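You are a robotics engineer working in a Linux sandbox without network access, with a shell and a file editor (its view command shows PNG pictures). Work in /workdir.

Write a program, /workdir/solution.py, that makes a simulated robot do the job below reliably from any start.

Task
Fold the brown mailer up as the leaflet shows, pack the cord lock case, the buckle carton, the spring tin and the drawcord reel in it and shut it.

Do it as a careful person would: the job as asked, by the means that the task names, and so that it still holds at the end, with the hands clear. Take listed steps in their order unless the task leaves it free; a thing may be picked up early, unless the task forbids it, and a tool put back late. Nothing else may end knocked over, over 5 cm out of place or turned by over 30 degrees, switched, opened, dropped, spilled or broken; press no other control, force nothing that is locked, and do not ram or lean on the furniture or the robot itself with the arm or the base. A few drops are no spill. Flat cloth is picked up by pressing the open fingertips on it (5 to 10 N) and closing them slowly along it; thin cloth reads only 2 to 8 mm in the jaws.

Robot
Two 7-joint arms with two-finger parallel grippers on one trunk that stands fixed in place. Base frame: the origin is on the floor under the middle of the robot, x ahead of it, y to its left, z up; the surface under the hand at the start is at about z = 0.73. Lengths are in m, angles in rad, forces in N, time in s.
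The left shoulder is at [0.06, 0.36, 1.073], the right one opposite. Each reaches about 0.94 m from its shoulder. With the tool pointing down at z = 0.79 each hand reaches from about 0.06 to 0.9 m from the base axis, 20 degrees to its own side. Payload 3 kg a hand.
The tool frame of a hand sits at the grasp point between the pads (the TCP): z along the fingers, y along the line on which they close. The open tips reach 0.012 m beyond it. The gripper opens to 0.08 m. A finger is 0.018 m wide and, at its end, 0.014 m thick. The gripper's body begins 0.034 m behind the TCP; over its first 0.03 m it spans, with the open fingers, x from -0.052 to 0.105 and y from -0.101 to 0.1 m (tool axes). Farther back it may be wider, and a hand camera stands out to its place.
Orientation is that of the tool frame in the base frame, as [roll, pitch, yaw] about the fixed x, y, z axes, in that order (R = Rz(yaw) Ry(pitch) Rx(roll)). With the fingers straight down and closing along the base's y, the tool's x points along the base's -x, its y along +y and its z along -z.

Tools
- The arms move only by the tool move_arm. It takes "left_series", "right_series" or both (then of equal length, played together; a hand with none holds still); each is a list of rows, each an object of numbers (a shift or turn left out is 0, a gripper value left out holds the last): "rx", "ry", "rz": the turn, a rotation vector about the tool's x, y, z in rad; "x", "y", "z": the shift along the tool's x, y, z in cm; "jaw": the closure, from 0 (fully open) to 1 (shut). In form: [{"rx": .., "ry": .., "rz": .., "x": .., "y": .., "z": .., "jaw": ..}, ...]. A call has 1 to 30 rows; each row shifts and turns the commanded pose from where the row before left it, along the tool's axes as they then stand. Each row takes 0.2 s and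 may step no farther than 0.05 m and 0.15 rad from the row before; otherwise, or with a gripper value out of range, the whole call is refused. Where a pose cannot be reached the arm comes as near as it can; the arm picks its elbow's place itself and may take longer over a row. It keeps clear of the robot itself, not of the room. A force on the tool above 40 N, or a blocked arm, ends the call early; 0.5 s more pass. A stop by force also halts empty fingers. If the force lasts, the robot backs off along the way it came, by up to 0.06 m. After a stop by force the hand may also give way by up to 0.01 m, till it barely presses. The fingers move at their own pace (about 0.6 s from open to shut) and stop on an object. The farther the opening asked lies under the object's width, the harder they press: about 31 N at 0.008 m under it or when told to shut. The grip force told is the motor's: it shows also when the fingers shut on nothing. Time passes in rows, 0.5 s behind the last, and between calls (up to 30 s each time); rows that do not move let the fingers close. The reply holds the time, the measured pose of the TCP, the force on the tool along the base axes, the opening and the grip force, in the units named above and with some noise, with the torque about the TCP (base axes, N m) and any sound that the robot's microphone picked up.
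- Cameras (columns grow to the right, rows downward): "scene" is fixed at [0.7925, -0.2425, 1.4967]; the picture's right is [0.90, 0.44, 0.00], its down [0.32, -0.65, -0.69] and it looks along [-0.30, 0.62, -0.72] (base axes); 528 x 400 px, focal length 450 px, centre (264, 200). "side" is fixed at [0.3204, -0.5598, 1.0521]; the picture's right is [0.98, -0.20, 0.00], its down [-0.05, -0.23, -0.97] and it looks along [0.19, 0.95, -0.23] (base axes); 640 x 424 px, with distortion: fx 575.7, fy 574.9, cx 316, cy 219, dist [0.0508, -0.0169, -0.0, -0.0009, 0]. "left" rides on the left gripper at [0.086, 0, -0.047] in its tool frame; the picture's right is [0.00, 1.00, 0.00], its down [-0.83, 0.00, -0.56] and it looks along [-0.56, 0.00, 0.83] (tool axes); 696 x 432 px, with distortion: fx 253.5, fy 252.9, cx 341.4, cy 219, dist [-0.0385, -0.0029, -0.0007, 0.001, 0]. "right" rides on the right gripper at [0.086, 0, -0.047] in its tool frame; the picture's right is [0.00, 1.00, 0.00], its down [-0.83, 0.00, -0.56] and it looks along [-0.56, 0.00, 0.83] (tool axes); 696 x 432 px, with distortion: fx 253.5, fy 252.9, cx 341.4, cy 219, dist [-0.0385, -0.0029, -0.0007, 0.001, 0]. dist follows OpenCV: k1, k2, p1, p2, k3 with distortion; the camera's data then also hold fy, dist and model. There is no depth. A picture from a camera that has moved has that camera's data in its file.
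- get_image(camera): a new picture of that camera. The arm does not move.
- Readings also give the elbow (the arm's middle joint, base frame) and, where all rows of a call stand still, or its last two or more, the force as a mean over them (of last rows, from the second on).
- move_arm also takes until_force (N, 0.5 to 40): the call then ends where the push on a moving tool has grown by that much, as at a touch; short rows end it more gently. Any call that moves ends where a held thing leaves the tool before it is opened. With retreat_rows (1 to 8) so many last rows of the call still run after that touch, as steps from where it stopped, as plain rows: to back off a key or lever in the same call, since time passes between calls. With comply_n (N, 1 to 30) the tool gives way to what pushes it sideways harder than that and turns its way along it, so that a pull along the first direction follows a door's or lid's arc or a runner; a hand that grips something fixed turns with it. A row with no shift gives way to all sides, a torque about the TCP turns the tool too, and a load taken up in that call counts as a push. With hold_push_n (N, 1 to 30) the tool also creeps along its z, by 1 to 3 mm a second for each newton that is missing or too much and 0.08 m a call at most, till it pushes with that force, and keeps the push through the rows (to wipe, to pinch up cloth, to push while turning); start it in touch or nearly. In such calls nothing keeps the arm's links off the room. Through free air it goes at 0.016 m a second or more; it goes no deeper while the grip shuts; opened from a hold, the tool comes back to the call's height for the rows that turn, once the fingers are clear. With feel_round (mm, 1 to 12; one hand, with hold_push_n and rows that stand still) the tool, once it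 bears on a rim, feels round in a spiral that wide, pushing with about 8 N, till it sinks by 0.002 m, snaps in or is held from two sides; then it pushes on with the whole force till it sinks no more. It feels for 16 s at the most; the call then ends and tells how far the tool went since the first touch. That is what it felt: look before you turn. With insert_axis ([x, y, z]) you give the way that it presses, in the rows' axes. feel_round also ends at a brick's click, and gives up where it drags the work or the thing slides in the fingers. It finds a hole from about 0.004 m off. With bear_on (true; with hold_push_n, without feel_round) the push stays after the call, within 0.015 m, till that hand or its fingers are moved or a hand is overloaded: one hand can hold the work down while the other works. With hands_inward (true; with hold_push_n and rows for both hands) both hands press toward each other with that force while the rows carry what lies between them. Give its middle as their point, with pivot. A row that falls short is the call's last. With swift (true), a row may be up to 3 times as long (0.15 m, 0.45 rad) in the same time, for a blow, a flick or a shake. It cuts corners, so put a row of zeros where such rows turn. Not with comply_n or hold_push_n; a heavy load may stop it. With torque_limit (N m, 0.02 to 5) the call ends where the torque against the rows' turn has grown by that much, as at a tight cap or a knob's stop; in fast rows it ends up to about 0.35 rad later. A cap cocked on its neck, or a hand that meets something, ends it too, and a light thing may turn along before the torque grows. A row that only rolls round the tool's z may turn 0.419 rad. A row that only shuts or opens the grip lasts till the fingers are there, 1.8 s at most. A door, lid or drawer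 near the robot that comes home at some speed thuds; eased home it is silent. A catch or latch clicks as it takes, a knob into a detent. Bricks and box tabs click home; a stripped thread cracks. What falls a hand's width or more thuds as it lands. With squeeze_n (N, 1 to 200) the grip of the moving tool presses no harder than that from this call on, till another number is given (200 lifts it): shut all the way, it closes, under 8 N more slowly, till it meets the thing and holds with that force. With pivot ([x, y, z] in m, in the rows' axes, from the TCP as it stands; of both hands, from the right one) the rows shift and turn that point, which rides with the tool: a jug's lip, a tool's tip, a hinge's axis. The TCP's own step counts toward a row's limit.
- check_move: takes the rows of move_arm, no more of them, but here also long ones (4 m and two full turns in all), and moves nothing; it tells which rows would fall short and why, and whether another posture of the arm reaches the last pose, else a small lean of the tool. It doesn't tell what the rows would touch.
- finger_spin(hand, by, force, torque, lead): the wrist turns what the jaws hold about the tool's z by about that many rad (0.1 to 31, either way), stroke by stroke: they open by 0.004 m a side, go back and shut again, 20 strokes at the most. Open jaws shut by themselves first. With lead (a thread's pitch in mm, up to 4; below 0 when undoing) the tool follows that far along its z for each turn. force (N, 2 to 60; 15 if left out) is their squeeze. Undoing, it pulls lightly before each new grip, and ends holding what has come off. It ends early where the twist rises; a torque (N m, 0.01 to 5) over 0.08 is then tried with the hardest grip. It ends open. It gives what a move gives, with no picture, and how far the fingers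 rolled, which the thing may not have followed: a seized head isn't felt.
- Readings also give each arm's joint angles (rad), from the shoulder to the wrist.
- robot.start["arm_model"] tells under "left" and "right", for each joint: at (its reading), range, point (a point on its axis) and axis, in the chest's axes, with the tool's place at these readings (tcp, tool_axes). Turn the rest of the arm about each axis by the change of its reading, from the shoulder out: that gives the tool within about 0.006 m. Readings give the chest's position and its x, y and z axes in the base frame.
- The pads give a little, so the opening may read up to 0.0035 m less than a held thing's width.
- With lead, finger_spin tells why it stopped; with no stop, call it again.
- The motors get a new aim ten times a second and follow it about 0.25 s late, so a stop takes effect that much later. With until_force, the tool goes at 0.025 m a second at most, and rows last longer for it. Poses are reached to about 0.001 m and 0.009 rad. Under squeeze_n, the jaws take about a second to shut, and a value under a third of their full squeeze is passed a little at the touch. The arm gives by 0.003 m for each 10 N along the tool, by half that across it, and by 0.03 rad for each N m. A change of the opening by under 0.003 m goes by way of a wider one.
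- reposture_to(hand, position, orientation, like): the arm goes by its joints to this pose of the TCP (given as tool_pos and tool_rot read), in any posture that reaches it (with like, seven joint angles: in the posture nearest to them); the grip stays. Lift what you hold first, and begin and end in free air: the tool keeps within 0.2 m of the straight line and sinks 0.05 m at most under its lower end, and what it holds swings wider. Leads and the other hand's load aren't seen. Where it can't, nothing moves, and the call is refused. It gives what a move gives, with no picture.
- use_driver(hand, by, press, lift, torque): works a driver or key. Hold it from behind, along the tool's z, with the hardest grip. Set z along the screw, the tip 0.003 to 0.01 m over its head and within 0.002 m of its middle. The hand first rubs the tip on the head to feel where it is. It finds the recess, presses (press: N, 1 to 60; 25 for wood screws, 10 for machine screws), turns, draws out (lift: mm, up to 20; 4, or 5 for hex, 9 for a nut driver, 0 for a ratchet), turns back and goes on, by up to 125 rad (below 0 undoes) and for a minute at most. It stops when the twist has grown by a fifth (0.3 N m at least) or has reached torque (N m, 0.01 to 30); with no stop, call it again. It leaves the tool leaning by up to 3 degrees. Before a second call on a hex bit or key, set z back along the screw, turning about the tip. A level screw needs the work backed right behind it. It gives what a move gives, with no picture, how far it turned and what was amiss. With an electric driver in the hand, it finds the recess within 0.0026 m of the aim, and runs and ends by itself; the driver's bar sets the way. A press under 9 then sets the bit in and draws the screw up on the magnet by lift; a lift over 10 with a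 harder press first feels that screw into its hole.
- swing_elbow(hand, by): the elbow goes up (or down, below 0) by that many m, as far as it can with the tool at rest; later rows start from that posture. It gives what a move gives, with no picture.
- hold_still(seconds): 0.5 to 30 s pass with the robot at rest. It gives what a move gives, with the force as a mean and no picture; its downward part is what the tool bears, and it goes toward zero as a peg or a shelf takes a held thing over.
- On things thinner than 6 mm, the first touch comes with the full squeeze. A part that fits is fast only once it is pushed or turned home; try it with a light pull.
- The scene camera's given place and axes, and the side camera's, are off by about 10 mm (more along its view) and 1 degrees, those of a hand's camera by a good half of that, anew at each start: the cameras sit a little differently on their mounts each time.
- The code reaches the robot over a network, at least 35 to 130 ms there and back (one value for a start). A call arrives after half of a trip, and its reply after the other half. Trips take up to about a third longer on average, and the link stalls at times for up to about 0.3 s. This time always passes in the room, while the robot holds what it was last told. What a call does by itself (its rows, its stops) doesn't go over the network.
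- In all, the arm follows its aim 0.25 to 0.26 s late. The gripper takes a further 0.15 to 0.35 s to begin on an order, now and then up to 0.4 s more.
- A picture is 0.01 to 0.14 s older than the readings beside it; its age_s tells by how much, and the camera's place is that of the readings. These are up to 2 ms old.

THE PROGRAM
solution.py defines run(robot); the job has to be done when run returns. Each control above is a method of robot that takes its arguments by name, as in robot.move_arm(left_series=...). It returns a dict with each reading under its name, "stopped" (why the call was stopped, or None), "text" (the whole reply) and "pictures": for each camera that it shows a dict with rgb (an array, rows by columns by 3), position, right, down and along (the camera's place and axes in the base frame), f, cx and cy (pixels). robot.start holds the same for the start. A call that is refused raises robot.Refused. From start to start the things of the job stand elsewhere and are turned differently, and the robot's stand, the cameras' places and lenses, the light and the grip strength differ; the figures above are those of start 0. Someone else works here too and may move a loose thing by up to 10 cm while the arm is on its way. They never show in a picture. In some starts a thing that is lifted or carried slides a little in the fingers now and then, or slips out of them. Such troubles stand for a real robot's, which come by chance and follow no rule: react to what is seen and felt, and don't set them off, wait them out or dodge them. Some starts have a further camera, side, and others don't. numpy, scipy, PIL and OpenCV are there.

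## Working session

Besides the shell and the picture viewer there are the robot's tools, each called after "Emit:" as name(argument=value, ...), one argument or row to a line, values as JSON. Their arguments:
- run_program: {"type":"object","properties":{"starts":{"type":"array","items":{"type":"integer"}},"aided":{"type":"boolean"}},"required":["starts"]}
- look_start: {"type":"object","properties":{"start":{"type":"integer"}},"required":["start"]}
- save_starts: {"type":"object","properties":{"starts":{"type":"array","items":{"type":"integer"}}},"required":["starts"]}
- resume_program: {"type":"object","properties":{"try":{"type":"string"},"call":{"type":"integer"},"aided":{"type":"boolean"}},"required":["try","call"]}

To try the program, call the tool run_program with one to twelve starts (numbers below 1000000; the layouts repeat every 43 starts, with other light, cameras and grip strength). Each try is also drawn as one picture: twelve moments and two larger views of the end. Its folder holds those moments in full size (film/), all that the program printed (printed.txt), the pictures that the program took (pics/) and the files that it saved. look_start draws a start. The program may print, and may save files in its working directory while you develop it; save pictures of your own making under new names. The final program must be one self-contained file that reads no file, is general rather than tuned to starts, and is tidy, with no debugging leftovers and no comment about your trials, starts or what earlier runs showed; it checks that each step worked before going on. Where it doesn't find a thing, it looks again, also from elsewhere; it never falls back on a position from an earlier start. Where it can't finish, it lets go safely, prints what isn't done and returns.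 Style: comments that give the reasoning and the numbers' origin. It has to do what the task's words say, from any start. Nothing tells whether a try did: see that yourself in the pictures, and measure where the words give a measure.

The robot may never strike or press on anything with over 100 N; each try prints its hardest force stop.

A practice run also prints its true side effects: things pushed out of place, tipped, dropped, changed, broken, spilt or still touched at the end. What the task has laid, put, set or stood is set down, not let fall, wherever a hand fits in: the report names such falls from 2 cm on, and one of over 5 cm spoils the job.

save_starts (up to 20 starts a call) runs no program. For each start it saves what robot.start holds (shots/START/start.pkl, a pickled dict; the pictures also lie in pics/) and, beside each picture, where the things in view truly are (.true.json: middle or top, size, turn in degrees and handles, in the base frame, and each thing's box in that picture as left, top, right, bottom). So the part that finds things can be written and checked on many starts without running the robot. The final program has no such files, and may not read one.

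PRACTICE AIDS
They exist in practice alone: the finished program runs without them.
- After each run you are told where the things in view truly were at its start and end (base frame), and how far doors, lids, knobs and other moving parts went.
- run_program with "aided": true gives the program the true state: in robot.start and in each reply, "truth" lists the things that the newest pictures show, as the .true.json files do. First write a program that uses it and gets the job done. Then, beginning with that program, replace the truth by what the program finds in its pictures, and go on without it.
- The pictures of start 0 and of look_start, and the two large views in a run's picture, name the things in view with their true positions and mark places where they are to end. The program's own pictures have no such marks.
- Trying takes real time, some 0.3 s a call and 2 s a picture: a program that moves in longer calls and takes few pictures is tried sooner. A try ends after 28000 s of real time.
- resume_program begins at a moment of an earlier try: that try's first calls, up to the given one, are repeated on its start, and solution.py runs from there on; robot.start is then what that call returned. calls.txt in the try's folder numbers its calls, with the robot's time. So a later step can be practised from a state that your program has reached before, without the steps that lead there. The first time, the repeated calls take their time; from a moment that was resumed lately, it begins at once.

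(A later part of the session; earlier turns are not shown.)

```bash
cd /workdir; cat src/b_see.py src/c_find.py
```

```text
# ---------------------------------------------------------------- seeing

CORNERS, EDGE_POINTS = panel_points(), panel_points(spacing=5)
PANEL_ENDS = np.cumsum([len(corners) for corners in CORNERS.values()])[:-1]


def sample(image, uv):
    uv = np.asarray(uv, np.float32)
    return cv2.remap(image, uv[..., 0], uv[..., 1], cv2.INTER_LINEAR, borderValue=0)


def blur(image, sigma):
    return cv2.GaussianBlur(image, (0, 0), sigma)


class Shot:
    """A hand camera's picture, freed of distortion, with its colours told against the table's."""

    def __init__(self, picture, mount, hiding=()):
        # mount: the camera's offset from its given place (3 shifts, 3 turns); calibration updates it.
        self.mount = mount
        self.place = np.array(picture['position']) * 1000
        self.axes = np.column_stack([picture[k] for k in ('right', 'down', 'along')])
        self.f = vec(picture['f'], picture.get('fy', picture['f']))
        self.centre = vec(picture['cx'], picture['cy'])
        K = np.array([[self.f[0], 0, self.centre[0]], [0, self.f[1], self.centre[1]], [0, 0, 1]])
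        rgb = cv2.undistort(np.float32(picture['rgb']), K, np.array(picture.get('dist', np.zeros(5)), float))
        self.known = np.float32(rgb.sum(2) > 0)
        for centre, radius in hiding:
            self.hide(centre, radius)
        # Log colour ratios are the same in sun and shade. Most of a picture is grey table or wall,
        # so its 35th percentile of yellowness is the colour cast.
        red, green, blue = np.moveaxis(np.log(blur(rgb, 0.7) + 4), 2, 0)
        self.light = (red + green + blue) / 3
        yellow, rosy = (red + green) / 2 - blue, red - green
        cast = np.percentile(yellow[self.known > 0], 35)
        self.yellow = yellow - cast
        self.rosy = rosy - np.median(rosy[np.abs(self.yellow) < 0.05])
        # The card is 0.30 yellower than the table and 0.16 rosier; red and orange things are far rosier.
        self.brown = np.float32(np.clip((self.yellow - 0.05) / 0.2, 0, 1) * (self.rosy < 0.42))
        self.votes = cv2.resize((2 * self.brown - 1) * self.known, None, fx=0.5, fy=0.5, interpolation=cv2.INTER_AREA)

    def local(self, points):
        turn = Rotation.from_rotvec(np.radians(self.mount[3:])).as_matrix()
        return ((points - self.place) @ self.axes - self.mount[:3]) @ turn

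    def pixels(self, points):
        q = self.local(points)
        return self.centre + self.f * q[..., :2] / np.maximum(q[..., 2:], 10)

    def hide(self, centre, radius):
        """Marks what a ball of the robot covers as unknown."""
        q = self.local(centre)
        if q[2] > radius / 2:
            across = unit(np.cross(q, X))
            angles = np.arange(0, 360, 30)[:, None]
            rim = q + radius * (cos(angles) * across + sin(angles) * np.cross(unit(q), across))
            uv = self.centre + self.f * rim[:, :2] / np.maximum(rim[:, 2:], 5)
            cv2.fillConvexPoly(self.known, cv2.convexHull(np.int32(uv)), 0)

    def from_above(self, image, xs, ys, height=0.0):
        """The image laid on a level grid (rows x, columns y), and where on it anything was seen."""
        grid = np.stack(np.broadcast_arrays(xs[:, None], ys, TABLE + height), 2)
        uv = self.pixels(grid)
        return sample(image, uv), (sample(self.known, uv) > 0.99) & (self.local(grid)[..., 2] > 10)

    def silhouette(self, corners, scale):
        """The mailer's silhouette, from its corners in the base frame, at `scale` times the picture's size."""
        mask = np.zeros([int(n * scale) for n in self.known.shape], np.uint8)
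        uv = np.int32(np.round(16 * ((self.pixels(corners) + 0.5) * scale - 0.5)))
        for panel in np.split(uv, PANEL_ENDS):
            for face in np.split(panel, 2):
                cv2.fillPoly(mask, [face], 1, shift=4)
        return mask

    def edge_gaps(self, state, reach):
        """For the model's edge points on its silhouette: which they are, their outward normals,
        how many pixels farther out the brown ends, and whether a clean edge was there at all."""
        drawn = np.float32(self.silhouette(in_room(CORNERS, state), 3))
        drawn = blur(cv2.resize(drawn, self.known.shape[::-1], interpolation=cv2.INTER_AREA), 1.0)
        uv = self.pixels(in_room(EDGE_POINTS, state))[None]
        normals = -np.column_stack([sample(cv2.Sobel(drawn, -1, *d), uv)[0] for d in ((1, 0), (0, 1))]) / 8
        slope = np.linalg.norm(normals, axis=1)
        which = np.flatnonzero((slope > 0.25) & (sample(drawn, uv)[0] < 0.8))
        if not len(which):
            return which, np.zeros((0, 2)), np.zeros(0), np.zeros(0, bool)
        normals = normals[which] / slope[which, None]
        lines = uv[0, which, None] + np.arange(-reach, reach + 0.5)[:, None] * normals[:, None]
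        model, seen = sample(drawn, lines), sample(self.brown, lines)
        usable = (sample(self.known, lines).min(1) > 0.99) & (model[:, 0] > 0.9) & (model[:, -1] < 0.1)
        inside, outside = seen[:, :1], seen[:, -1:]
        # The area under a step tells where the step is, whatever the blur.
        gaps = ((seen - outside) / np.maximum(inside - outside, 0.1) - model).sum(1)
        clean = (inside[:, 0] > 0.7) & (outside[:, 0] < 0.35)
        return which[usable], normals[usable], gaps[usable], clean[usable]


def overlap(shots, state):
    """Brown pixels inside the model's silhouette, less those that aren't brown."""
    corners = in_room(CORNERS, state)
    return sum(float(shot.votes[shot.silhouette(corners, 0.5) > 0].sum()) for shot in shots)


def rough_fit(shots, state, steps, halvings):
    """Climbs to the best overlap, one value at a time; steps gives each value's first step."""
    best = overlap(shots, state)
    for level in range(halvings):
        climbing = True
        while climbing:
            climbing = False
            for key, step in steps.items():
                for change in (step / 2 ** level, -step / 2 ** level):
                    trial = {**state, key: state.get(key, 0) + change}
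                    score = overlap(shots, trial)
                    if score > best + 1:
                        state, best, climbing = trial, score, True
                        break
    return state, best


def fine_fit(shots, state, spread, mounts=()):
    """Least squares on the silhouette's edges. spread: how far each free value may lie from the given one.

    The given camera mounts are fitted along with it. Returns the state and the share of the outline that fits.
    """
    keys, first, state = list(spread), dict(state), dict(state)
    # A hand camera sits some 6 mm and 0.6 degrees off its given place. The last unknown, in pixels,
    # is how much all brown edges seem to stand out.
    weight = 1 / np.r_[list(spread.values()), np.tile([6, 6, 6, 0.6, 0.6, 0.6], len(mounts)), 0.5]
    swell, share = 0.0, 0.0
    for reach in (9, 7, 5, 4, 4, 4):
        found = [shot.edge_gaps(state, reach) for shot in shots]

        def outward(trial):
            points = in_room(EDGE_POINTS, trial)
            return np.concatenate([(shot.pixels(points[which]) * normals).sum(1)
                                   for shot, (which, normals, _, _) in zip(shots, found)])

        now = outward(state)
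        if len(now) < 30:
            return state, 0.0
        columns = [(outward({**state, key: state.get(key, 0) + 0.1}) - now) / 0.1 for key in keys]
        for mount in mounts:
            for i in range(6):
                mount[i] += 0.1
                columns.append((outward(state) - now) / 0.1)
                mount[i] -= 0.1
        gaps, clean = (np.concatenate([f[i] for f in found]) for i in (2, 3))
        gaps = gaps - swell
        share = float(np.mean(clean & (np.abs(gaps) < 1.5)))
        trust = clean / np.sqrt(1 + (gaps / (reach / 4)) ** 2)
        off = np.r_[[state.get(key, 0) - first.get(key, 0) for key in keys], np.ravel(mounts), swell]
        J = np.vstack([np.column_stack(columns + [np.ones(len(now))]) * trust[:, None], np.diag(weight)])
        change = np.linalg.lstsq(J, np.r_[gaps * trust, -off * weight], rcond=None)[0]
        for key, d in zip(keys, change):
            state[key] = state.get(key, 0) + float(d)
        for i, mount in enumerate(mounts):
            mount += change[len(keys) + 6 * i:][:6]
        swell += change[-1]
    return state, share


def find_blank(shots):
    """The flat blank's rough pose: the largest brown patch on the table, tried in every turn."""
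    xs, ys = np.arange(50, 1000, 5.0), np.arange(-500, 800, 5.0)
    views = [shot.from_above(shot.brown, xs, ys) for shot in shots]
    brown = sum(view * seen for view, seen in views) / np.maximum(1, sum(seen * 1 for _, seen in views))
    count, _, stats, middles = cv2.connectedComponentsWithStats(np.uint8(brown > 0.5))
    if count < 2:
        return None
    column, row = middles[1 + np.argmax(stats[1:, cv2.CC_STAT_AREA])]
    # The blank's centre of area lies 54 mm from the base's middle, toward the lid.
    starts = [{'x': xs[0] + 5 * row + 54 * sin(yaw), 'y': ys[0] + 5 * column - 54 * cos(yaw), 'yaw': yaw}
              for yaw in range(-180, 180, 10)]
    starts.sort(key=lambda state: -overlap(shots, state))
    fits = [rough_fit(shots, state, {'x': 24, 'y': 24, 'yaw': 8}, 4) for state in starts[:4]]
    return max(fits, key=lambda fit: fit[1])[0]


# name: (length, width, height); a round thing has no turn to find.
ITEMS = {'spring tin': (41, 41, 20), 'cord lock case': (64, 44, 22),
         'buckle carton': (62, 40, 21), 'drawcord reel': (42, 42, 21)}
GRID = 1.5


def is_round(name):
    return ITEMS[name][0] == ITEMS[name][1]


def item_looks(name, shot):
    """What tells the item from the table: an image, the height at which the pattern lies, and the least score."""
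    if name == 'drawcord reel':
        return np.clip(shot.rosy - 0.3, 0, 0.4) / 0.4, 11, 0.35
    if name == 'spring tin':
        return np.clip(-shot.yellow - 0.15, 0, 0.3) / 0.3, 10, 0.35
    if name == 'cord lock case':
        return np.clip(shot.rosy, -0.1, 0.2) * (np.abs(shot.yellow) < 0.4) / 0.2, 13, 0.15
    return shot.light, 21, 0.08


def item_pattern(name, yaw):
    """A pattern that sums to nought; its positive and negative parts each weigh one."""
    span = np.arange(-33, 34) * GRID
    u = np.abs(span[:, None] * cos(yaw) + span * sin(yaw))
    v = np.abs(span * cos(yaw) - span[:, None] * sin(yaw))
    length, width, _ = ITEMS[name]
    # Distance outside the item's outline.
    out = np.hypot(u, v) - length / 2 if is_round(name) else np.maximum(u - length / 2, v - width / 2)
    if is_round(name):
        high, low = (out < 0) & (out > -9), (out > 3) & (out < 12)
    elif name == 'cord lock case':
        # Two rows of three orange cord locks, 19 mm apart, in a bluish rim.
        high = np.minimum(np.hypot(u, v - 9.5), np.hypot(u - 19, v - 9.5)) < 7
        low = (out > -3) & (out < 4)
    else:
        # A white margin between the darker print and the shade round the carton.
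        high = (out < 0) & (out > -6)
        low = ((out > 0) & (out < 7)) | ((u < 22) & (v < 11))
    return blur(np.float32(high / high.sum() - low / low.sum()), 0.7)


def find_item(name, shot, area, covered):
    """The item's x, y and yaw within area = (x from, x to, y from, y to), or None.

    covered marks the pixels that show the mailer, whose edges would mislead.
    """
    image, height, least = item_looks(name, shot)
    xs, ys = (np.arange(low - 33 * GRID, high + 34 * GRID, GRID) for low, high in (area[:2], area[2:]))
    view, seen = shot.from_above(np.float32(image), xs, ys, height)
    seen = np.float32(seen & (shot.from_above(covered, xs, ys, height)[0] < 0.1))
    # What isn't seen takes the shade of its surroundings.
    view = view * seen + (1 - seen) * blur(view * seen, 8) / np.maximum(blur(seen, 8), 1e-4)
    enough = cv2.blur(seen, (31, 31))[33:-33, 33:-33] > 0.85
    yaws = [0] if is_round(name) else np.arange(0, 180, 6)
    scores = np.array([cv2.matchTemplate(view, item_pattern(name, yaw), cv2.TM_CCORR) * enough for yaw in yaws])
    k, row, column = np.unravel_index(np.argmax(scores), scores.shape)
    best = scores[k, row, column]
    if best < least:
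        return None
    # The middle of the peak is steadier than its top.
    turns = np.arange(-3, 4) if len(yaws) > 1 else np.zeros(1, int)
    near = np.pad(scores, ((0, 0), (5, 5), (5, 5)))[(k + turns) % len(yaws), row:row + 11, column:column + 11]
    weights = np.maximum(near - 0.85 * best, 0)
    dk, dr, dc = ((weights * (i - i.mean())).sum() / weights.sum() for i in np.indices(near.shape))
    return {'x': xs[row + 33] + dr * GRID, 'y': ys[column + 33] + dc * GRID, 'yaw': 6 * (k + dk), 'score': best}


def survey(shots, blank):
    """What bounds the free table: its front edge, the leaflet's foot, the wall and the ring's left side."""
    xs, ys = np.arange(150, 1050, 2.0), np.arange(-450, 850, 2.0)

    def slopes(axis):
        """Each shot's change of brightness along the axis; NaN where there is card or no view."""
        for shot in shots:
            light, seen = shot.from_above(shot.light, xs, ys)
            bare = seen & (shot.from_above(shot.brown, xs, ys)[0] < 0.5)
            yield np.where(cv2.erode(np.uint8(bare), np.ones((9, 9))) > 0, np.gradient(blur(light, 1.5), axis=axis), np.nan)

    def line(values, places, low, high):
        """The place between low and high where the values are high all along; rows are places."""
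        counted = np.isfinite(values).sum(1) > 40
        typical = np.zeros(len(places))
        typical[counted] = np.nanmedian(values[counted], axis=1)
        return float(places[np.argmax(typical * (places > low) * (places < high))])

    def band(places, low, high):
        return (places > low) & (places < high)

    ahead, across = list(slopes(0)), list(slopes(1))
    x, y = blank['x'], blank['y']
    # The floor is darker than the table; the leaflet and the wall throw a dark seam where they meet it.
    edge = line(np.hstack([s[:, band(ys, y - 350, y + 350)] for s in ahead]), xs, 150, x)
    leaflet = line(np.hstack([-s[:, band(ys, y - 50, y + 250)] for s in ahead]), xs, x + 100, 1050)
    wall = line(np.vstack([-s[band(xs, edge + 20, leaflet - 20)] for s in across]).T, ys, y + 250, 850)
    # The ring is 100 mm wide and 40 high: a bright rim round a darker inside.
    radius = np.hypot(*np.meshgrid(np.arange(-30, 31) * 2.0, np.arange(-30, 31) * 2.0))
    rim, inside = np.abs(radius - 49) < 3, np.abs(radius - 41) < 4
    pattern = np.float32(rim / rim.sum() - inside / inside.sum())
    score = 0
    for shot in shots:
        light, seen = shot.from_above(shot.light, xs, ys, 40)
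        whole = cv2.erode(np.uint8(seen), np.uint8(radius < 54)) > 0
        score = np.maximum(score, cv2.filter2D(light, -1, pattern) * whole)
    score = score * band(xs, edge + 50, leaflet - 50)[:, None] * band(ys, y - 550, y - 120)
    ring = float(ys[np.unravel_index(np.argmax(score), score.shape)[1]]) + 50
    return {'edge': edge, 'leaflet': leaflet, 'wall': wall, 'ring': ring}
```

```bash
cd /workdir/dev; cat lib4.py
```

```text
import numpy as np, cv2, time, re
from scipy.spatial.transform import Rotation as Rot
np.set_printoptions(precision=1,suppress=True,linewidth=160)
FROM=0
TO=99
def unit(v):
    v=np.asarray(v,float); return v/np.linalg.norm(v)
def frame(z,y):
    z=unit(z); y=np.asarray(y,float); y=unit(y-z*(y@z)); return np.column_stack([np.cross(y,z),y,z])
def rot(axis,deg):
    return Rot.from_rotvec(unit(axis)*np.radians(deg)).as_matrix()
def V(*a): return np.array(a,float)
sin=lambda d:np.sin(np.radians(d)); cos=lambda d:np.cos(np.radians(d))
X,Y,Z=np.eye(3)
def down(cam):
    """tool pointing down, camera (tool x) toward cam"""
    return frame(-Z,np.cross(-Z,cam))
def upright(R):
    """R turned the shortest way till the tool points down"""
    a=np.cross(R[:,2],-Z); n=np.linalg.norm(a)
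    return R if n<1e-6 else rot(a,np.degrees(np.arctan2(n,-R[2,2])))@R
def between(a,b,step,turn,n=1):
    (p,R),(q,Q)=a[:2],b[:2]; rv=Rot.from_matrix(R.T@Q).as_rotvec()
    n=max(n,int(np.ceil(np.linalg.norm(q-p)/step-1e-6)),int(np.ceil(np.linalg.norm(rv)/turn-1e-6)))
    return [(p+(q-p)*i/n,R@Rot.from_rotvec(rv*i/n).as_matrix()) for i in range(1,n+1)]
OTHER={'left':'right','right':'left'}
TABLE=730.
# hand as balls in the tool frame: x, y, z, radius
HAND=np.array([(0,0,-8,22),(0,-45,-12,22),(0,45,-12,22)]+[(0,y,z,r) for y in(-78,-40,0,40,78) for z,r in((-54,26),(-78,31))]
              +[(94,0,-59,22),(60,0,-78,12),(-40,0,-60,22),(0,-68,-122,30),(0,90,-100,20),(0,0,-125,48),(0,0,-170,50),(0,0,-215,55),(0,0,-250,50)],float)
class Arm:
    """one arm's kinematics, for many postures at once; mm, base frame"""
    def __init__(s,m,chest,axes):
        C=np.array(axes).T; place=lambda p:(np.array(p)@C.T+chest)*1000
        s.at=np.array(m['at']); s.lo,s.hi=np.array(m['range']).T; s.pt=place(m['point']); s.tcp=place(m['tcp'])
        s.ax=np.array([unit(C@a) for a in m['axis']]); s.R0=Rot.from_matrix(C@np.array(m['tool_axes']).T).as_matrix()
        s.K=np.array([np.cross(np.eye(3),a) for a in s.ax]); s.KK=s.K@s.K
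    def fk(s,q):
        d=(q-s.at)[:,:,None,None]; r=np.eye(3)+np.sin(d)*s.K+(1-np.cos(d))*s.KK
        R=np.broadcast_to(np.eye(3),(len(q),3,3)); t=np.zeros((len(q),3)); P=[]; A=[]
        for i in range(7):
            P.append(R@s.pt[i]+t); A.append(R@s.ax[i]); R=R@r[:,i]; t=P[-1]-R@s.pt[i]
        return R@s.tcp+t,R@s.R0,np.stack(P,1),np.stack(A,1)
    def solve(s,q,p,R,rounds=4):
        for k in range(rounds+1):
            pp,RR,P,A=s.fk(q); e=np.hstack([(p-pp)/1000,Rot.from_matrix(R@RR.transpose(0,2,1)).as_rotvec()])
            if k==rounds or np.abs(e).max()<2e-4: break
            Jt=np.concatenate([np.cross(A,(pp[:,None]-P)/1000),A],2)
            d=(Jt@np.linalg.solve(Jt.transpose(0,2,1)@Jt+4e-4*np.eye(6),e[:,:,None]))[:,:,0]
            q=np.clip(q+d/np.maximum(1,np.abs(d).max(1,keepdims=True)/0.5),s.lo,s.hi)
        return q,np.linalg.norm(e[:,:3],axis=1)*1000+np.linalg.norm(e[:,3:],axis=1)*100
    def postures(s,p,R):
        d=p-s.pt[0]; az=np.arctan2(d[1],d[0])*s.ax[0][2]
        q=np.array([[az+a,0.3,-0.8*a,2.0,0,0.8,w] for a in np.arange(-1.6,1.7,0.4) for w in(-2.9,-0.8,1.3)])
        q,e=s.solve(np.clip(q,s.lo,s.hi),p,R,25); keep=[]
        for x in q[e<0.5]:
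            if all(np.abs(x-y).max()>0.15 for y in keep): keep.append(x)
        return np.array(keep).reshape(-1,7)
    def balls(s,q):
        p,R,P,A=s.fk(q); sh,el,wr=P[:,1],P[:,3],P[:,5]; fa=A[:,4]*np.sign(np.sum(A[:,4]*(wr-el),1))[:,None]
        c=[sh,(sh+P[:,2])/2,P[:,2],el+45*A[:,3],el-45*A[:,3],wr-280*fa,wr-200*fa]+[wr-t*fa+k*A[:,5] for t in(0,100) for k in(-55,55)]+[wr]
        r=[75,70,65,65,65,65,60,55,55,45,45,60]
        return np.concatenate([np.stack(c,1),p[:,None]+HAND[:,:3]@R.transpose(0,2,1)],1),np.r_[r,HAND[:,3]]
def gap(a,b):
    """least distance between two sets of balls, for each posture of a"""
    (c,r),(d,t)=a,b; d=d.reshape(-1,3); t=np.tile(t,len(d)//len(t))
    return (np.sqrt(np.maximum(0,(c**2).sum(2)[:,:,None]+(d**2).sum(1)-2*c@d.T))-r[:,None]-t).min((1,2))
SHORT={'front wall':'F','back wall':'B','lid':'L','tuck flap':'T'}
for s_,k_ in (('left','l'),('right','r')):
    for a_,b_ in (('outer wall','O'),('wall top','P'),('inner wall','I'),('front ear','fe'),('back ear','be'),('lid wing','W')): SHORT[s_+' '+a_]=k_+b_
class Count:
    def __init__(s,robot): s._r=robot; s.n=0; s.Refused=robot.Refused; s.start=robot.start
    def __getattr__(s,name):
        def call(**kw):
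            s.n+=1; return getattr(s._r,name)(**kw)
        return call
class Trouble(Exception): pass
class Bot:
    """poses in the mailer frame, mm"""
    def __init__(s,robot):
        s.r=Count(robot); s.last=st=s.r.start; s.O=V(0,0,TABLE); s.Q=np.eye(3)
        if 'arm_model' not in st:
            import pickle; st=pickle.load(open('/workdir/shots/0/start.pkl','rb'))
        s.arm={h:Arm(st['arm_model'][h],st['chest position'],st['chest axes']) for h in OTHER}
        s.cmd={h:s.wpose(h) for h in OTHER}; s.high=180; s.wall=650
        for h in OTHER:
            F=np.array(s.last[h+'_ft_force'])
            if F[2]>4: s.cmd[h]=(s.cmd[h][0]-Z*F[2]/2.5,s.cmd[h][1])
    def say(s,*a): print(f'[{s.r.n}]',*a)
    def q(s,h): return np.array([s.last[h+'_joint angles']])
    def wpose(s,h):
        return np.array(s.last[h+'_tool_pos'])*1000,Rot.from_euler('xyz',s.last[h+'_tool_rot']).as_matrix()
    def setframe(s,c,yaw):
        s.O=V(c[0],c[1],TABLE); s.Q=rot(Z,yaw)
    def truth(s):
        t=s.last.get('truth') or []; t=t['things'] if isinstance(t,dict) else t
        return {x['name']:x for x in t}
    def ang(s,k):
        return {SHORT[n[13:]]:t['now'] for n,t in s.truth().items() if 'now' in t and n[13:] in SHORT}.get(k)
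    def trueframe(s):
        if 'brown mailer' not in s.truth(): s.pic('scene')
        m=s.truth()['brown mailer']; s.setframe(np.array(m['centre'])*1000,m['yaw'])
    def angles(s):
        T=s.truth(); o=' '.join(f"{SHORT[n[13:]]}={t['now']:.0f}" for n,t in sorted(T.items()) if 'now' in t and n[13:] in SHORT and abs(t['now'])>0.5)
        if 'brown mailer' in T:
            m=T['brown mailer']; d=s.Q.T@(np.array(m['centre'])*1000-s.O)
            o+=f" M({d[0]:.0f},{d[1]:.0f},{d[2]:.0f}) y{m['yaw']:.0f} t{m['tilt']}"
        return o
    def W(s,p,R,*_): return s.O+s.Q@np.asarray(p,float), s.Q@R
    def M(s,p,R): return s.Q.T@(p-s.O),s.Q.T@R
    def pose(s,h): return s.M(*s.wpose(h))
    def cpose(s,h): return s.M(*s.cmd[h])
    def force(s,h): return s.Q.T@np.array(s.last[h+'_ft_force'])
    def torque(s,h): return s.Q.T@np.array(s.last[h+'_ft_torque'])
    def width(s,h): return s.last[h+'_width']*1000
    def rows(s,ways,step,turn):
        """for each row: the waypoint it leads to, and each hand's row and pose"""
        out=[]; at={h:s.cmd[h] for h in ways}
        for k,ws in enumerate(zip(*ways.values())):
            n=max(len(between(at[h],s.W(*w),step,turn)) for h,w in zip(ways,ws))
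            for tos in zip(*[between(at[h],s.W(*w),step,turn,n) for h,w in zip(ways,ws)]):
                rows={}
                for h,w,to in zip(ways,ws,tos):
                    p,R=at[h]; at[h]=to
                    rows[h]=dict(zip(('x','y','z','rx','ry','rz'),map(float,np.r_[R.T@(to[0]-p)/10,Rot.from_matrix(R.T@to[1]).as_rotvec()])))
                    if len(w)>2 and w[2] is not None: rows[h]['jaw']=float(min(1,max(0,1-w[2]/80)))
                out.append((k,rows,dict(at)))
        return out
    def go(s,h,way,step=45,turn=0.145,tag='',**kw):
        s.both({h:way},step,turn,tag,**kw); return s.last
    def both(s,ways,step=45,turn=0.145,tag='',again=2,**kw):
        rows=s.rows(ways,step,turn)
        for i in range(0,len(rows),30):
            part=rows[i:i+30]
            s.last=s.r.move_arm(**{h+'_series':[r[1][h] for r in part] for h in ways},**kw)
            s.cmd.update(part[-1][2])
            notes=[l for l in s.last['text'].split('\n') if l and not l.startswith(('clock','left_','right_','chest','left joints allow','right joints allow','stopped','stops so far'))]
            if notes: s.say('NOTE',notes)
            if s.last['stopped']:
                s.say('STOP',s.last['stopped'][:90]); was=dict(s.cmd)
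                for h in (ways if 'until_force' in kw else OTHER): s.cmd[h]=s.wpose(h)
                if 'until_force' in kw: break
                for h in OTHER: s.show(h,'stop')
                if not again: raise Trouble('stopped')
                n=re.search(r'row (\d+)',s.last['stopped']); part=part[:int(n[1])] if n else part
                k=min(part,key=lambda r:sum(np.linalg.norm(r[2][h][0]-s.cmd[h][0]) for h in ways))[0]
                for h in OTHER:
                    if h not in ways and np.linalg.norm(was[h][0]-s.cmd[h][0])>3: s.both({h:[s.M(*was[h])]},4,again=0)
                return s.both({h:w[k:] for h,w in ways.items()},step,turn,tag,again-1,**kw)
        for h in ways:
            e=np.linalg.norm(s.pose(h)[0]-s.cpose(h)[0])
            if tag or e>14: s.show(h,tag or 'OFF')
            if e>14: raise Trouble(f'{h} is off, q={np.round(s.q(h),2).tolist()}')
    def show(s,h,tag=''):
        p,R=s.pose(h); c,C=s.cpose(h)
        s.say(tag,h[0],np.round(p).astype(int),'e',p-c,'F',s.force(h),'T',np.round(s.torque(h)*100).astype(int),'w',round(s.width(h),1),'|',s.angles())
    def jaw(s,h,w,tag='',**kw):
        s.go(h,[(*s.cpose(h),w)],tag=tag,**kw)
    def shift(s,h,*ds,w=None,**kw):
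        p,R=s.cpose(h); way=[]
        for d in ds: p=p+d; way.append((p,R,w))
        s.go(h,way,**kw)
    def wait(s,t): s.last=s.r.hold_still(seconds=t)
    def pic(s,c):
        r=s.r.get_image(camera=c)
        if 'truth' in r: s.last=dict(s.last,truth=r['truth'])
        return r['pictures'][c]
    # ---- postures
    def over(s,w): return V(w[0][0],w[0][1],max(s.high,w[0][2])),upright(w[1])
    def follow(s,h,way,q=None):
        """postures along `way` for each way of standing at its first pose, and what each costs"""
        arm=s.arm[h]; at=s.W(*way[0]); q=arm.postures(*at) if q is None else q
        if not len(q): return np.zeros((0,1,7)),np.zeros(0)
        Q=[q]; cost=np.zeros(len(q)); jump=cost.copy()
        for w in way[1:]:
            for at in between(at,s.W(*w),60,0.25):
                q,e=arm.solve(q,*at); cost=np.maximum(cost,np.where(e>1,100+e,0)); jump=np.maximum(jump,np.abs(q-Q[-1]).max(1)); Q.append(q)
        Q=np.stack(Q,1); room=np.minimum(Q-arm.lo,arm.hi-Q).min(1)
        cost+=(np.maximum(0,0.25-room)**2).sum(1)*200+np.maximum(0,jump-0.45)*20+np.abs(Q[:,:,2]).mean(1)*2
        return Q,cost+s.fixtures(h,Q)
    def fixtures(s,h,Q):
        n,m,_=Q.shape; c,r=s.arm[h].balls(Q.reshape(-1,7)); c,r=c[:,1:],r[1:]; foot=s.arm[h].pt[0]
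        g=np.minimum(s.wall-c[:,:,1],np.hypot(c[:,:,0]+30,c[:,:,1])-40)-r
        g[:,:11]=np.minimum(g[:,:11],c[:,:11,2]-TABLE-r[:11]-20)
        own=np.linalg.norm(c[:,6:]-np.c_[np.tile(foot[:2],(n*m,1)),np.full(n*m,1000.)][:,None],axis=2)-r[6:]-90
        return np.maximum(0,20-np.minimum(g.min(1),own.min(1)).reshape(n,m).min(1))**2/100
    def clear(s,h,Q,other):
        n,m,_=Q.shape; return gap(s.arm[h].balls(Q.reshape(-1,7)),other).reshape(n,m).min(1)
    def plan(s,h,way,others=None):
        way=[s.over(way[0])]+list(way); Q,cost=s.follow(h,way)
        if not len(Q): return None,1e9,0
        o=OTHER[h]; others=s.arm[o].balls(s.q(o)) if others is None else others
        g=s.clear(h,Q,others); cost=cost+np.maximum(0,40-g)**2/200+np.abs(Q[:,0]-s.q(h)).max(1)*0.2
        k=np.argmin(cost); return Q[k],cost[k],g[k]
    def swept(s,h,way):
        return s.arm[h].balls(s.follow(h,[s.cpose(h)]+way,s.q(h))[0][0])
    def rise(s,h):
        p,R=s.cpose(h)
        if p[2]<s.high-1: s.go(h,[(V(p[0],p[1],s.high),R)])
    def swing(s,h,w,q):
        s.rise(h); p,R=s.W(*w)
        s.last=s.r.reposture_to(hand=h,position=(p/1000).tolist(),orientation=Rot.from_matrix(R).as_euler('xyz').tolist(),like=q.tolist())
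        s.cmd[h]=(p,R)
        if s.last['stopped']: s.say('STOP',s.last['stopped'],s.q(h)); raise Trouble('reposture')
        if np.abs(s.q(h)[0]-q).max()>0.1: s.say('posture differs',s.q(h)[0],q)
    def approach(s,h,way,w=None,others=None):
        Q,cost,g=s.plan(h,way,others); s.say('plan',h,f'cost {cost:.1f} gap {g:.0f}',None if Q is None else Q[0])
        if cost>100: raise Trouble('no posture')
        s.swing(h,s.over(way[0]),Q[0]); s.go(h,[(*way[0][:2],w)])
    def park(s,h):
        w=s.M(V(400,400 if h=='left' else -250,TABLE+300),down(-X)); Q,cost,g=s.plan(h,[w]); s.swing(h,w,Q[0])
STAGES=[]
def stage(f): STAGES.append(f); return f
def run(robot):
    t0=time.time(); b=Bot(robot); b.trueframe()
    try:
        for i,f in enumerate(STAGES):
            if FROM<=i<=TO:
                b.say(f'=== stage {i} {f.__name__} t={b.last["clock"]:.0f} real {time.time()-t0:.0f}'); f(b)
    except Trouble as e: b.say('TROUBLE',e); b.pic('side')
    b.say(f'=== end t={b.last["clock"]:.0f} real {time.time()-t0:.0f}',b.angles())
```

```bash
cd /workdir/dev; cat paths.py p1.py
```

```text
def mirror(s,w):
    """the pose for the left side (s=-1) from that for the right side"""
    S=np.diag([s,1.,1.]); return (S@w[0],S@w[1]@np.diag([1.,s,1.]),*w[2:])
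def at_tip(point,R,local,w=None):
    """pose that brings the tool point `local` to `point`"""
    return (np.asarray(point,float)-R@np.asarray(local,float),R,w)
def lean(toward,deg): return rot(np.cross(Z,toward),deg)
def holder(t=90,lift=0,w=None,r=50,x=-63):
    """left hand on the front wall while the right one works"""
    Q=rot(X,90-t); return V(x,-55.5,1.5+lift)+Q@Z*r,Q@lean(-X,25)@down(-X),w
def back_ear1(e):
    """pad of the rear finger behind the right back ear"""
    a=0.6*max(e,0); out=V(cos(a),-sin(a),0); R=lean(out,22)@down(out)
    c=V(90,59,32)+V(cos(e),-sin(e),0)*35+V(sin(e),cos(e),0)*1.5
    w=np.interp(e,[10,50],[44,26]); return at_tip(c,R,(-9,-w/2,12.2),w)
def back_ear2(e,r=38):
    """back of the inner finger on the right back ear"""
    R=lean(-Y,15)@down(-Y); n=V(sin(e),cos(e),0)
    tip=np.array([(x,y,0) for x in(-7.5,7.5) for y in(-9,9)])
    c=V(90,59,30)+V(cos(e),-sin(e),0)*r+n*(1.5-(tip@n).min())
    return at_tip(c,R,(0,47.5,12.2),80)
def front_ear(e,y0=-55.5,r=36):
    """inner finger of the open hand before the right front ear"""
    R=down(-Y); n=V(sin(e),-cos(e),0)
    tip=np.array([(x,y,0) for x in(-7.5,7.5) for y in(-9,9)])
    c=V(90,y0,30)+V(cos(e),sin(e),0)*r+n*(1.5-(tip@n).min())
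    return at_tip(c,R,(0,47.5,12.2),80)
def flap_ramp(a,h,lam,y=-28):
    """side face of the shut fingers under the flap's tip, h up from their end; flap raised by a"""
    R=lean(X,lam)@down(X); e=V(93.4+122*cos(a)+1.5*sin(a),y,1.5+122*sin(a)-1.5*cos(a))
    return at_tip(e,R,(-9,0,12.2-h),0)
def flap_peg(x,z,lam,yaw,y,w=0):
    """innermost corner of the fingertips at x, z"""
    R=lean(X,lam)@down(V(cos(yaw),-sin(yaw),0))
    tip=np.array([(a,b*(13.5+w/2),12.2) for a in(-9,9) for b in(-1,1)])@R.T; k=tip[np.argmin(tip[:,0])]
    return V(x-k[0],y,z-k[2]),R,w
def roll_pose(pad,z,w,y=-12):
    """pad of the inner finger at x=pad, tips at z"""
    return V(pad+w/2,y,z+12.2),down(-Y),w
def lid_grip(t,out=0,dz=0,dy=0,w=None,L=0):
    """left hand on the lid's upper left corner, the back wall standing at t and the lid bent by L"""
    Q=rot(X,t+L); d=unit([1,-1,0])
    return V(0,55.5+dy,1.5+dz)+rot(X,t)@V(0,58,0)+Q@(V(-74,99.5,0)-out*d),Q@frame(d,Z),w
def straddle(phi,lam,mu):
    N=V(cos(phi),-sin(phi),0); T=V(sin(phi),cos(phi),0); return lean(N,lam)@lean(-T,mu)@down(-T)
def inner_at(x,y,z,w,phi,lam=0,mu=0): return at_tip(V(x,y,z),straddle(phi,lam,mu),(0,w/2,12.2),w)
def outer_at(x,y,z,w,phi,lam=0,mu=0): return at_tip(V(x,y,z),straddle(phi,lam,mu),(0,-w/2,12.2),w)
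TIP=np.array([[sx*13.5,sy*9,0] for sx in(-1,1) for sy in(-1,1)])
@stage
def front(b):
    RL=rot(Y,-35)@frame(-Z,Y)
    R0=frame(-Z,-X); x0=35
    def wr(psi,rho,lam,e,z0):
        Q=rot(X,lam)@rot(Y,rho)@rot(Z,psi)
        c=TIP@Q.T; lift=z0-c[:,2].min()
        return V(x0,e-c[:,1].max(),lift)+Q@Z*12.2,Q@R0
    ps=-8
    def tip(t,r=48): return wr(0,0,25,-55.5-r*cos(t)-1.5*sin(t),r*sin(t)-7.6)
    wig=[wr(*a) for a in ((ps,5,3,-109.5,0),(ps,11,5,-109,0),(0,11,6,-109,0),(8,11,7,-108.5,0),(8,8,15,-107.5,0),(8,4,24,-105,0),(4,0,25,-102,3))]
    b.approach('right',[wr(ps,0,2,-122,20)]+wig+[tip(60),tip(105)],0)
    b.approach('left',[(V(-25,66,50),RL),(V(-25,66,10),RL)],58,b.swept('right',[wr(ps,0,2,-122,20),tip(30),tip(105)]))
    for k in range(4):
        try:
            b.trueframe()
            b.go('left',[([-25,66,23],RL)],step=15)
            b.go('left',[([-25,66,11],RL)]*2,step=4,tag='hold')
            b.go('right',[wr(ps,0,2,-122,20),wr(ps,0,2,-121,10),wr(ps,0,2,-120,4)])
            b.go('right',[wr(ps,0,2,-120,0)]*2+[wr(ps,0,2,-109.5,0)],step=2,tag='in',again=0)
            b.go('right',wig,step=1.5,turn=0.035,tag='wriggle',again=0)
            b.go('right',[tip(t) for t in range(20,106,5)]+[tip(105)]*2,step=6,tag='105')
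            if b.ang('F')>80: break
        except Trouble: pass
        b.shift('right',V(0,-5,5)); b.go('right',[wr(ps,0,2,-125,20)],step=15); b.go('left',[([-25,66,25],RL)])
    b.wait(3)
    b.go('right',[tip(t) for t in range(105,25,-15)],step=15,tag='free')
    b.shift('right',V(0,-30,0)); b.park('right'); b.rise('left')
def pin(t,r=48,x=55):
    Q=rot(X,90-t); return V(x,-55.5,1.5)+Q@Z*r,Q@down(X)
def raised(w,dz): return (w[0]+dz*Z,*w[1:])
def up(a):
    p,R=pin(a+np.interp(a,[0,25,65],[72,50,30]))
    return p+V(0,111*(1-cos(a))+0.6*min(1,a/10),111*sin(a)),R
EDGE=305; YC=130
@stage
def carry(b):
    b.trueframe(); lo=min(70,max(64,int(b.ang('F')))); h='right'
    O,Q=b.O,b.Q; b.setframe((EDGE+135,YC),-90); goal=[b.W(*w) for w in [raised(pin(72),90),pin(72),up(25),up(50),up(65)]]; b.O,b.Q=O,Q
    b.park('left')
    b.approach(h,[pin(lo,90),pin(lo),pin(125),pin(72),raised(pin(72),90)]+[b.M(*w) for w in goal],40)
    b.go(h,[pin(lo)],step=10)
    b.jaw(h,0,tag='pinch')
    b.go(h,[pin(t) for t in range(lo,73,4)])
    b.shift(h,V(0,0,90),step=15,tag='up')
    p,R=b.cpose(h); b.setframe((EDGE+135,YC),-90)
    b.go(h,[(p,R)],step=20,turn=0.1,tag='over')
    b.go(h,[pin(72)],step=12,tag='down')
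@stage
def tilt(b):
    """the lid is held on the table and the base swung up about the back crease"""
    R=lean(-X,25)@down(-X); h,g='right','left'
    b.approach(g,[(V(-64,165,40),R),(V(-64,165,10),R)],70,b.swept(h,[up(25),up(50),up(65)]))
    b.go(g,[(V(-64,165,22),R)]); b.go(g,[(V(-64,165,12),R)]*2,step=4,tag='press')
    b.go(h,[up(a) for a in range(5,66,5)],step=12,tag='tilt')
    b.show(g); b.pic('side')
    b.go(h,[up(a) for a in range(60,29,-5)],step=12,tag='30')
    b.shift(g,V(0,0,20),V(-130,0,50),V(0,-40,100))
    b.go(h,[up(a) for a in range(25,-1,-5)],step=12,tag='flat')
    b.go(h,[pin(t) for t in range(79,126,7)]+[pin(125)]*2,tag='125')
    b.wait(4)
    b.go(h,[pin(t) for t in range(121,71,-7)])
    b.jaw(h,30,tag='open'); b.go(h,[pin(72,100)]); b.pic('side'); b.show(h)
@stage
def back(b):
    b.trueframe(); RH=lean(X,18)@down(X); b.high=260
    def push(t,d,lam):
        return at_tip(V(np.interp(t,[50,110],[50,0]),55.5+d*cos(t),d*sin(t)),lean(Y,lam)@down(-Y),(9,0,12.2),0)
    b.rise('left')
    b.approach('right',[(V(180,0,30),RH),(V(180,0,8),RH)],80)
    way=[push(*a) for a in((18,225,20),(22,205,20),(30,200,20),(40,192,20),(50,185,25),(60,180,30),(70,178,35),(80,175,35),(90,175,35),(100,172,35),(110,160,35),(118,120,35),(124,90,35),(130,80,35))]
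    b.approach('left',[raised(way[0],60)]+way,0)
    b.go('right',[(V(180,0,10.5),RH)]*2,step=5,tag='hold')
    b.go('left',way[:9],step=20,tag='90')
    b.go('left',way[9:],step=15,tag='130')
    b.go('left',[push(t,80,35) for t in (133,136)],step=6,tag='136')
    b.pic('side')
    b.wait(12)
    b.go('left',way[:5:-1],step=25,tag='free')
    b.high=300
    b.shift('left',V(0,40,30)); b.park('left'); b.rise('right')
    b.pic('side')
```

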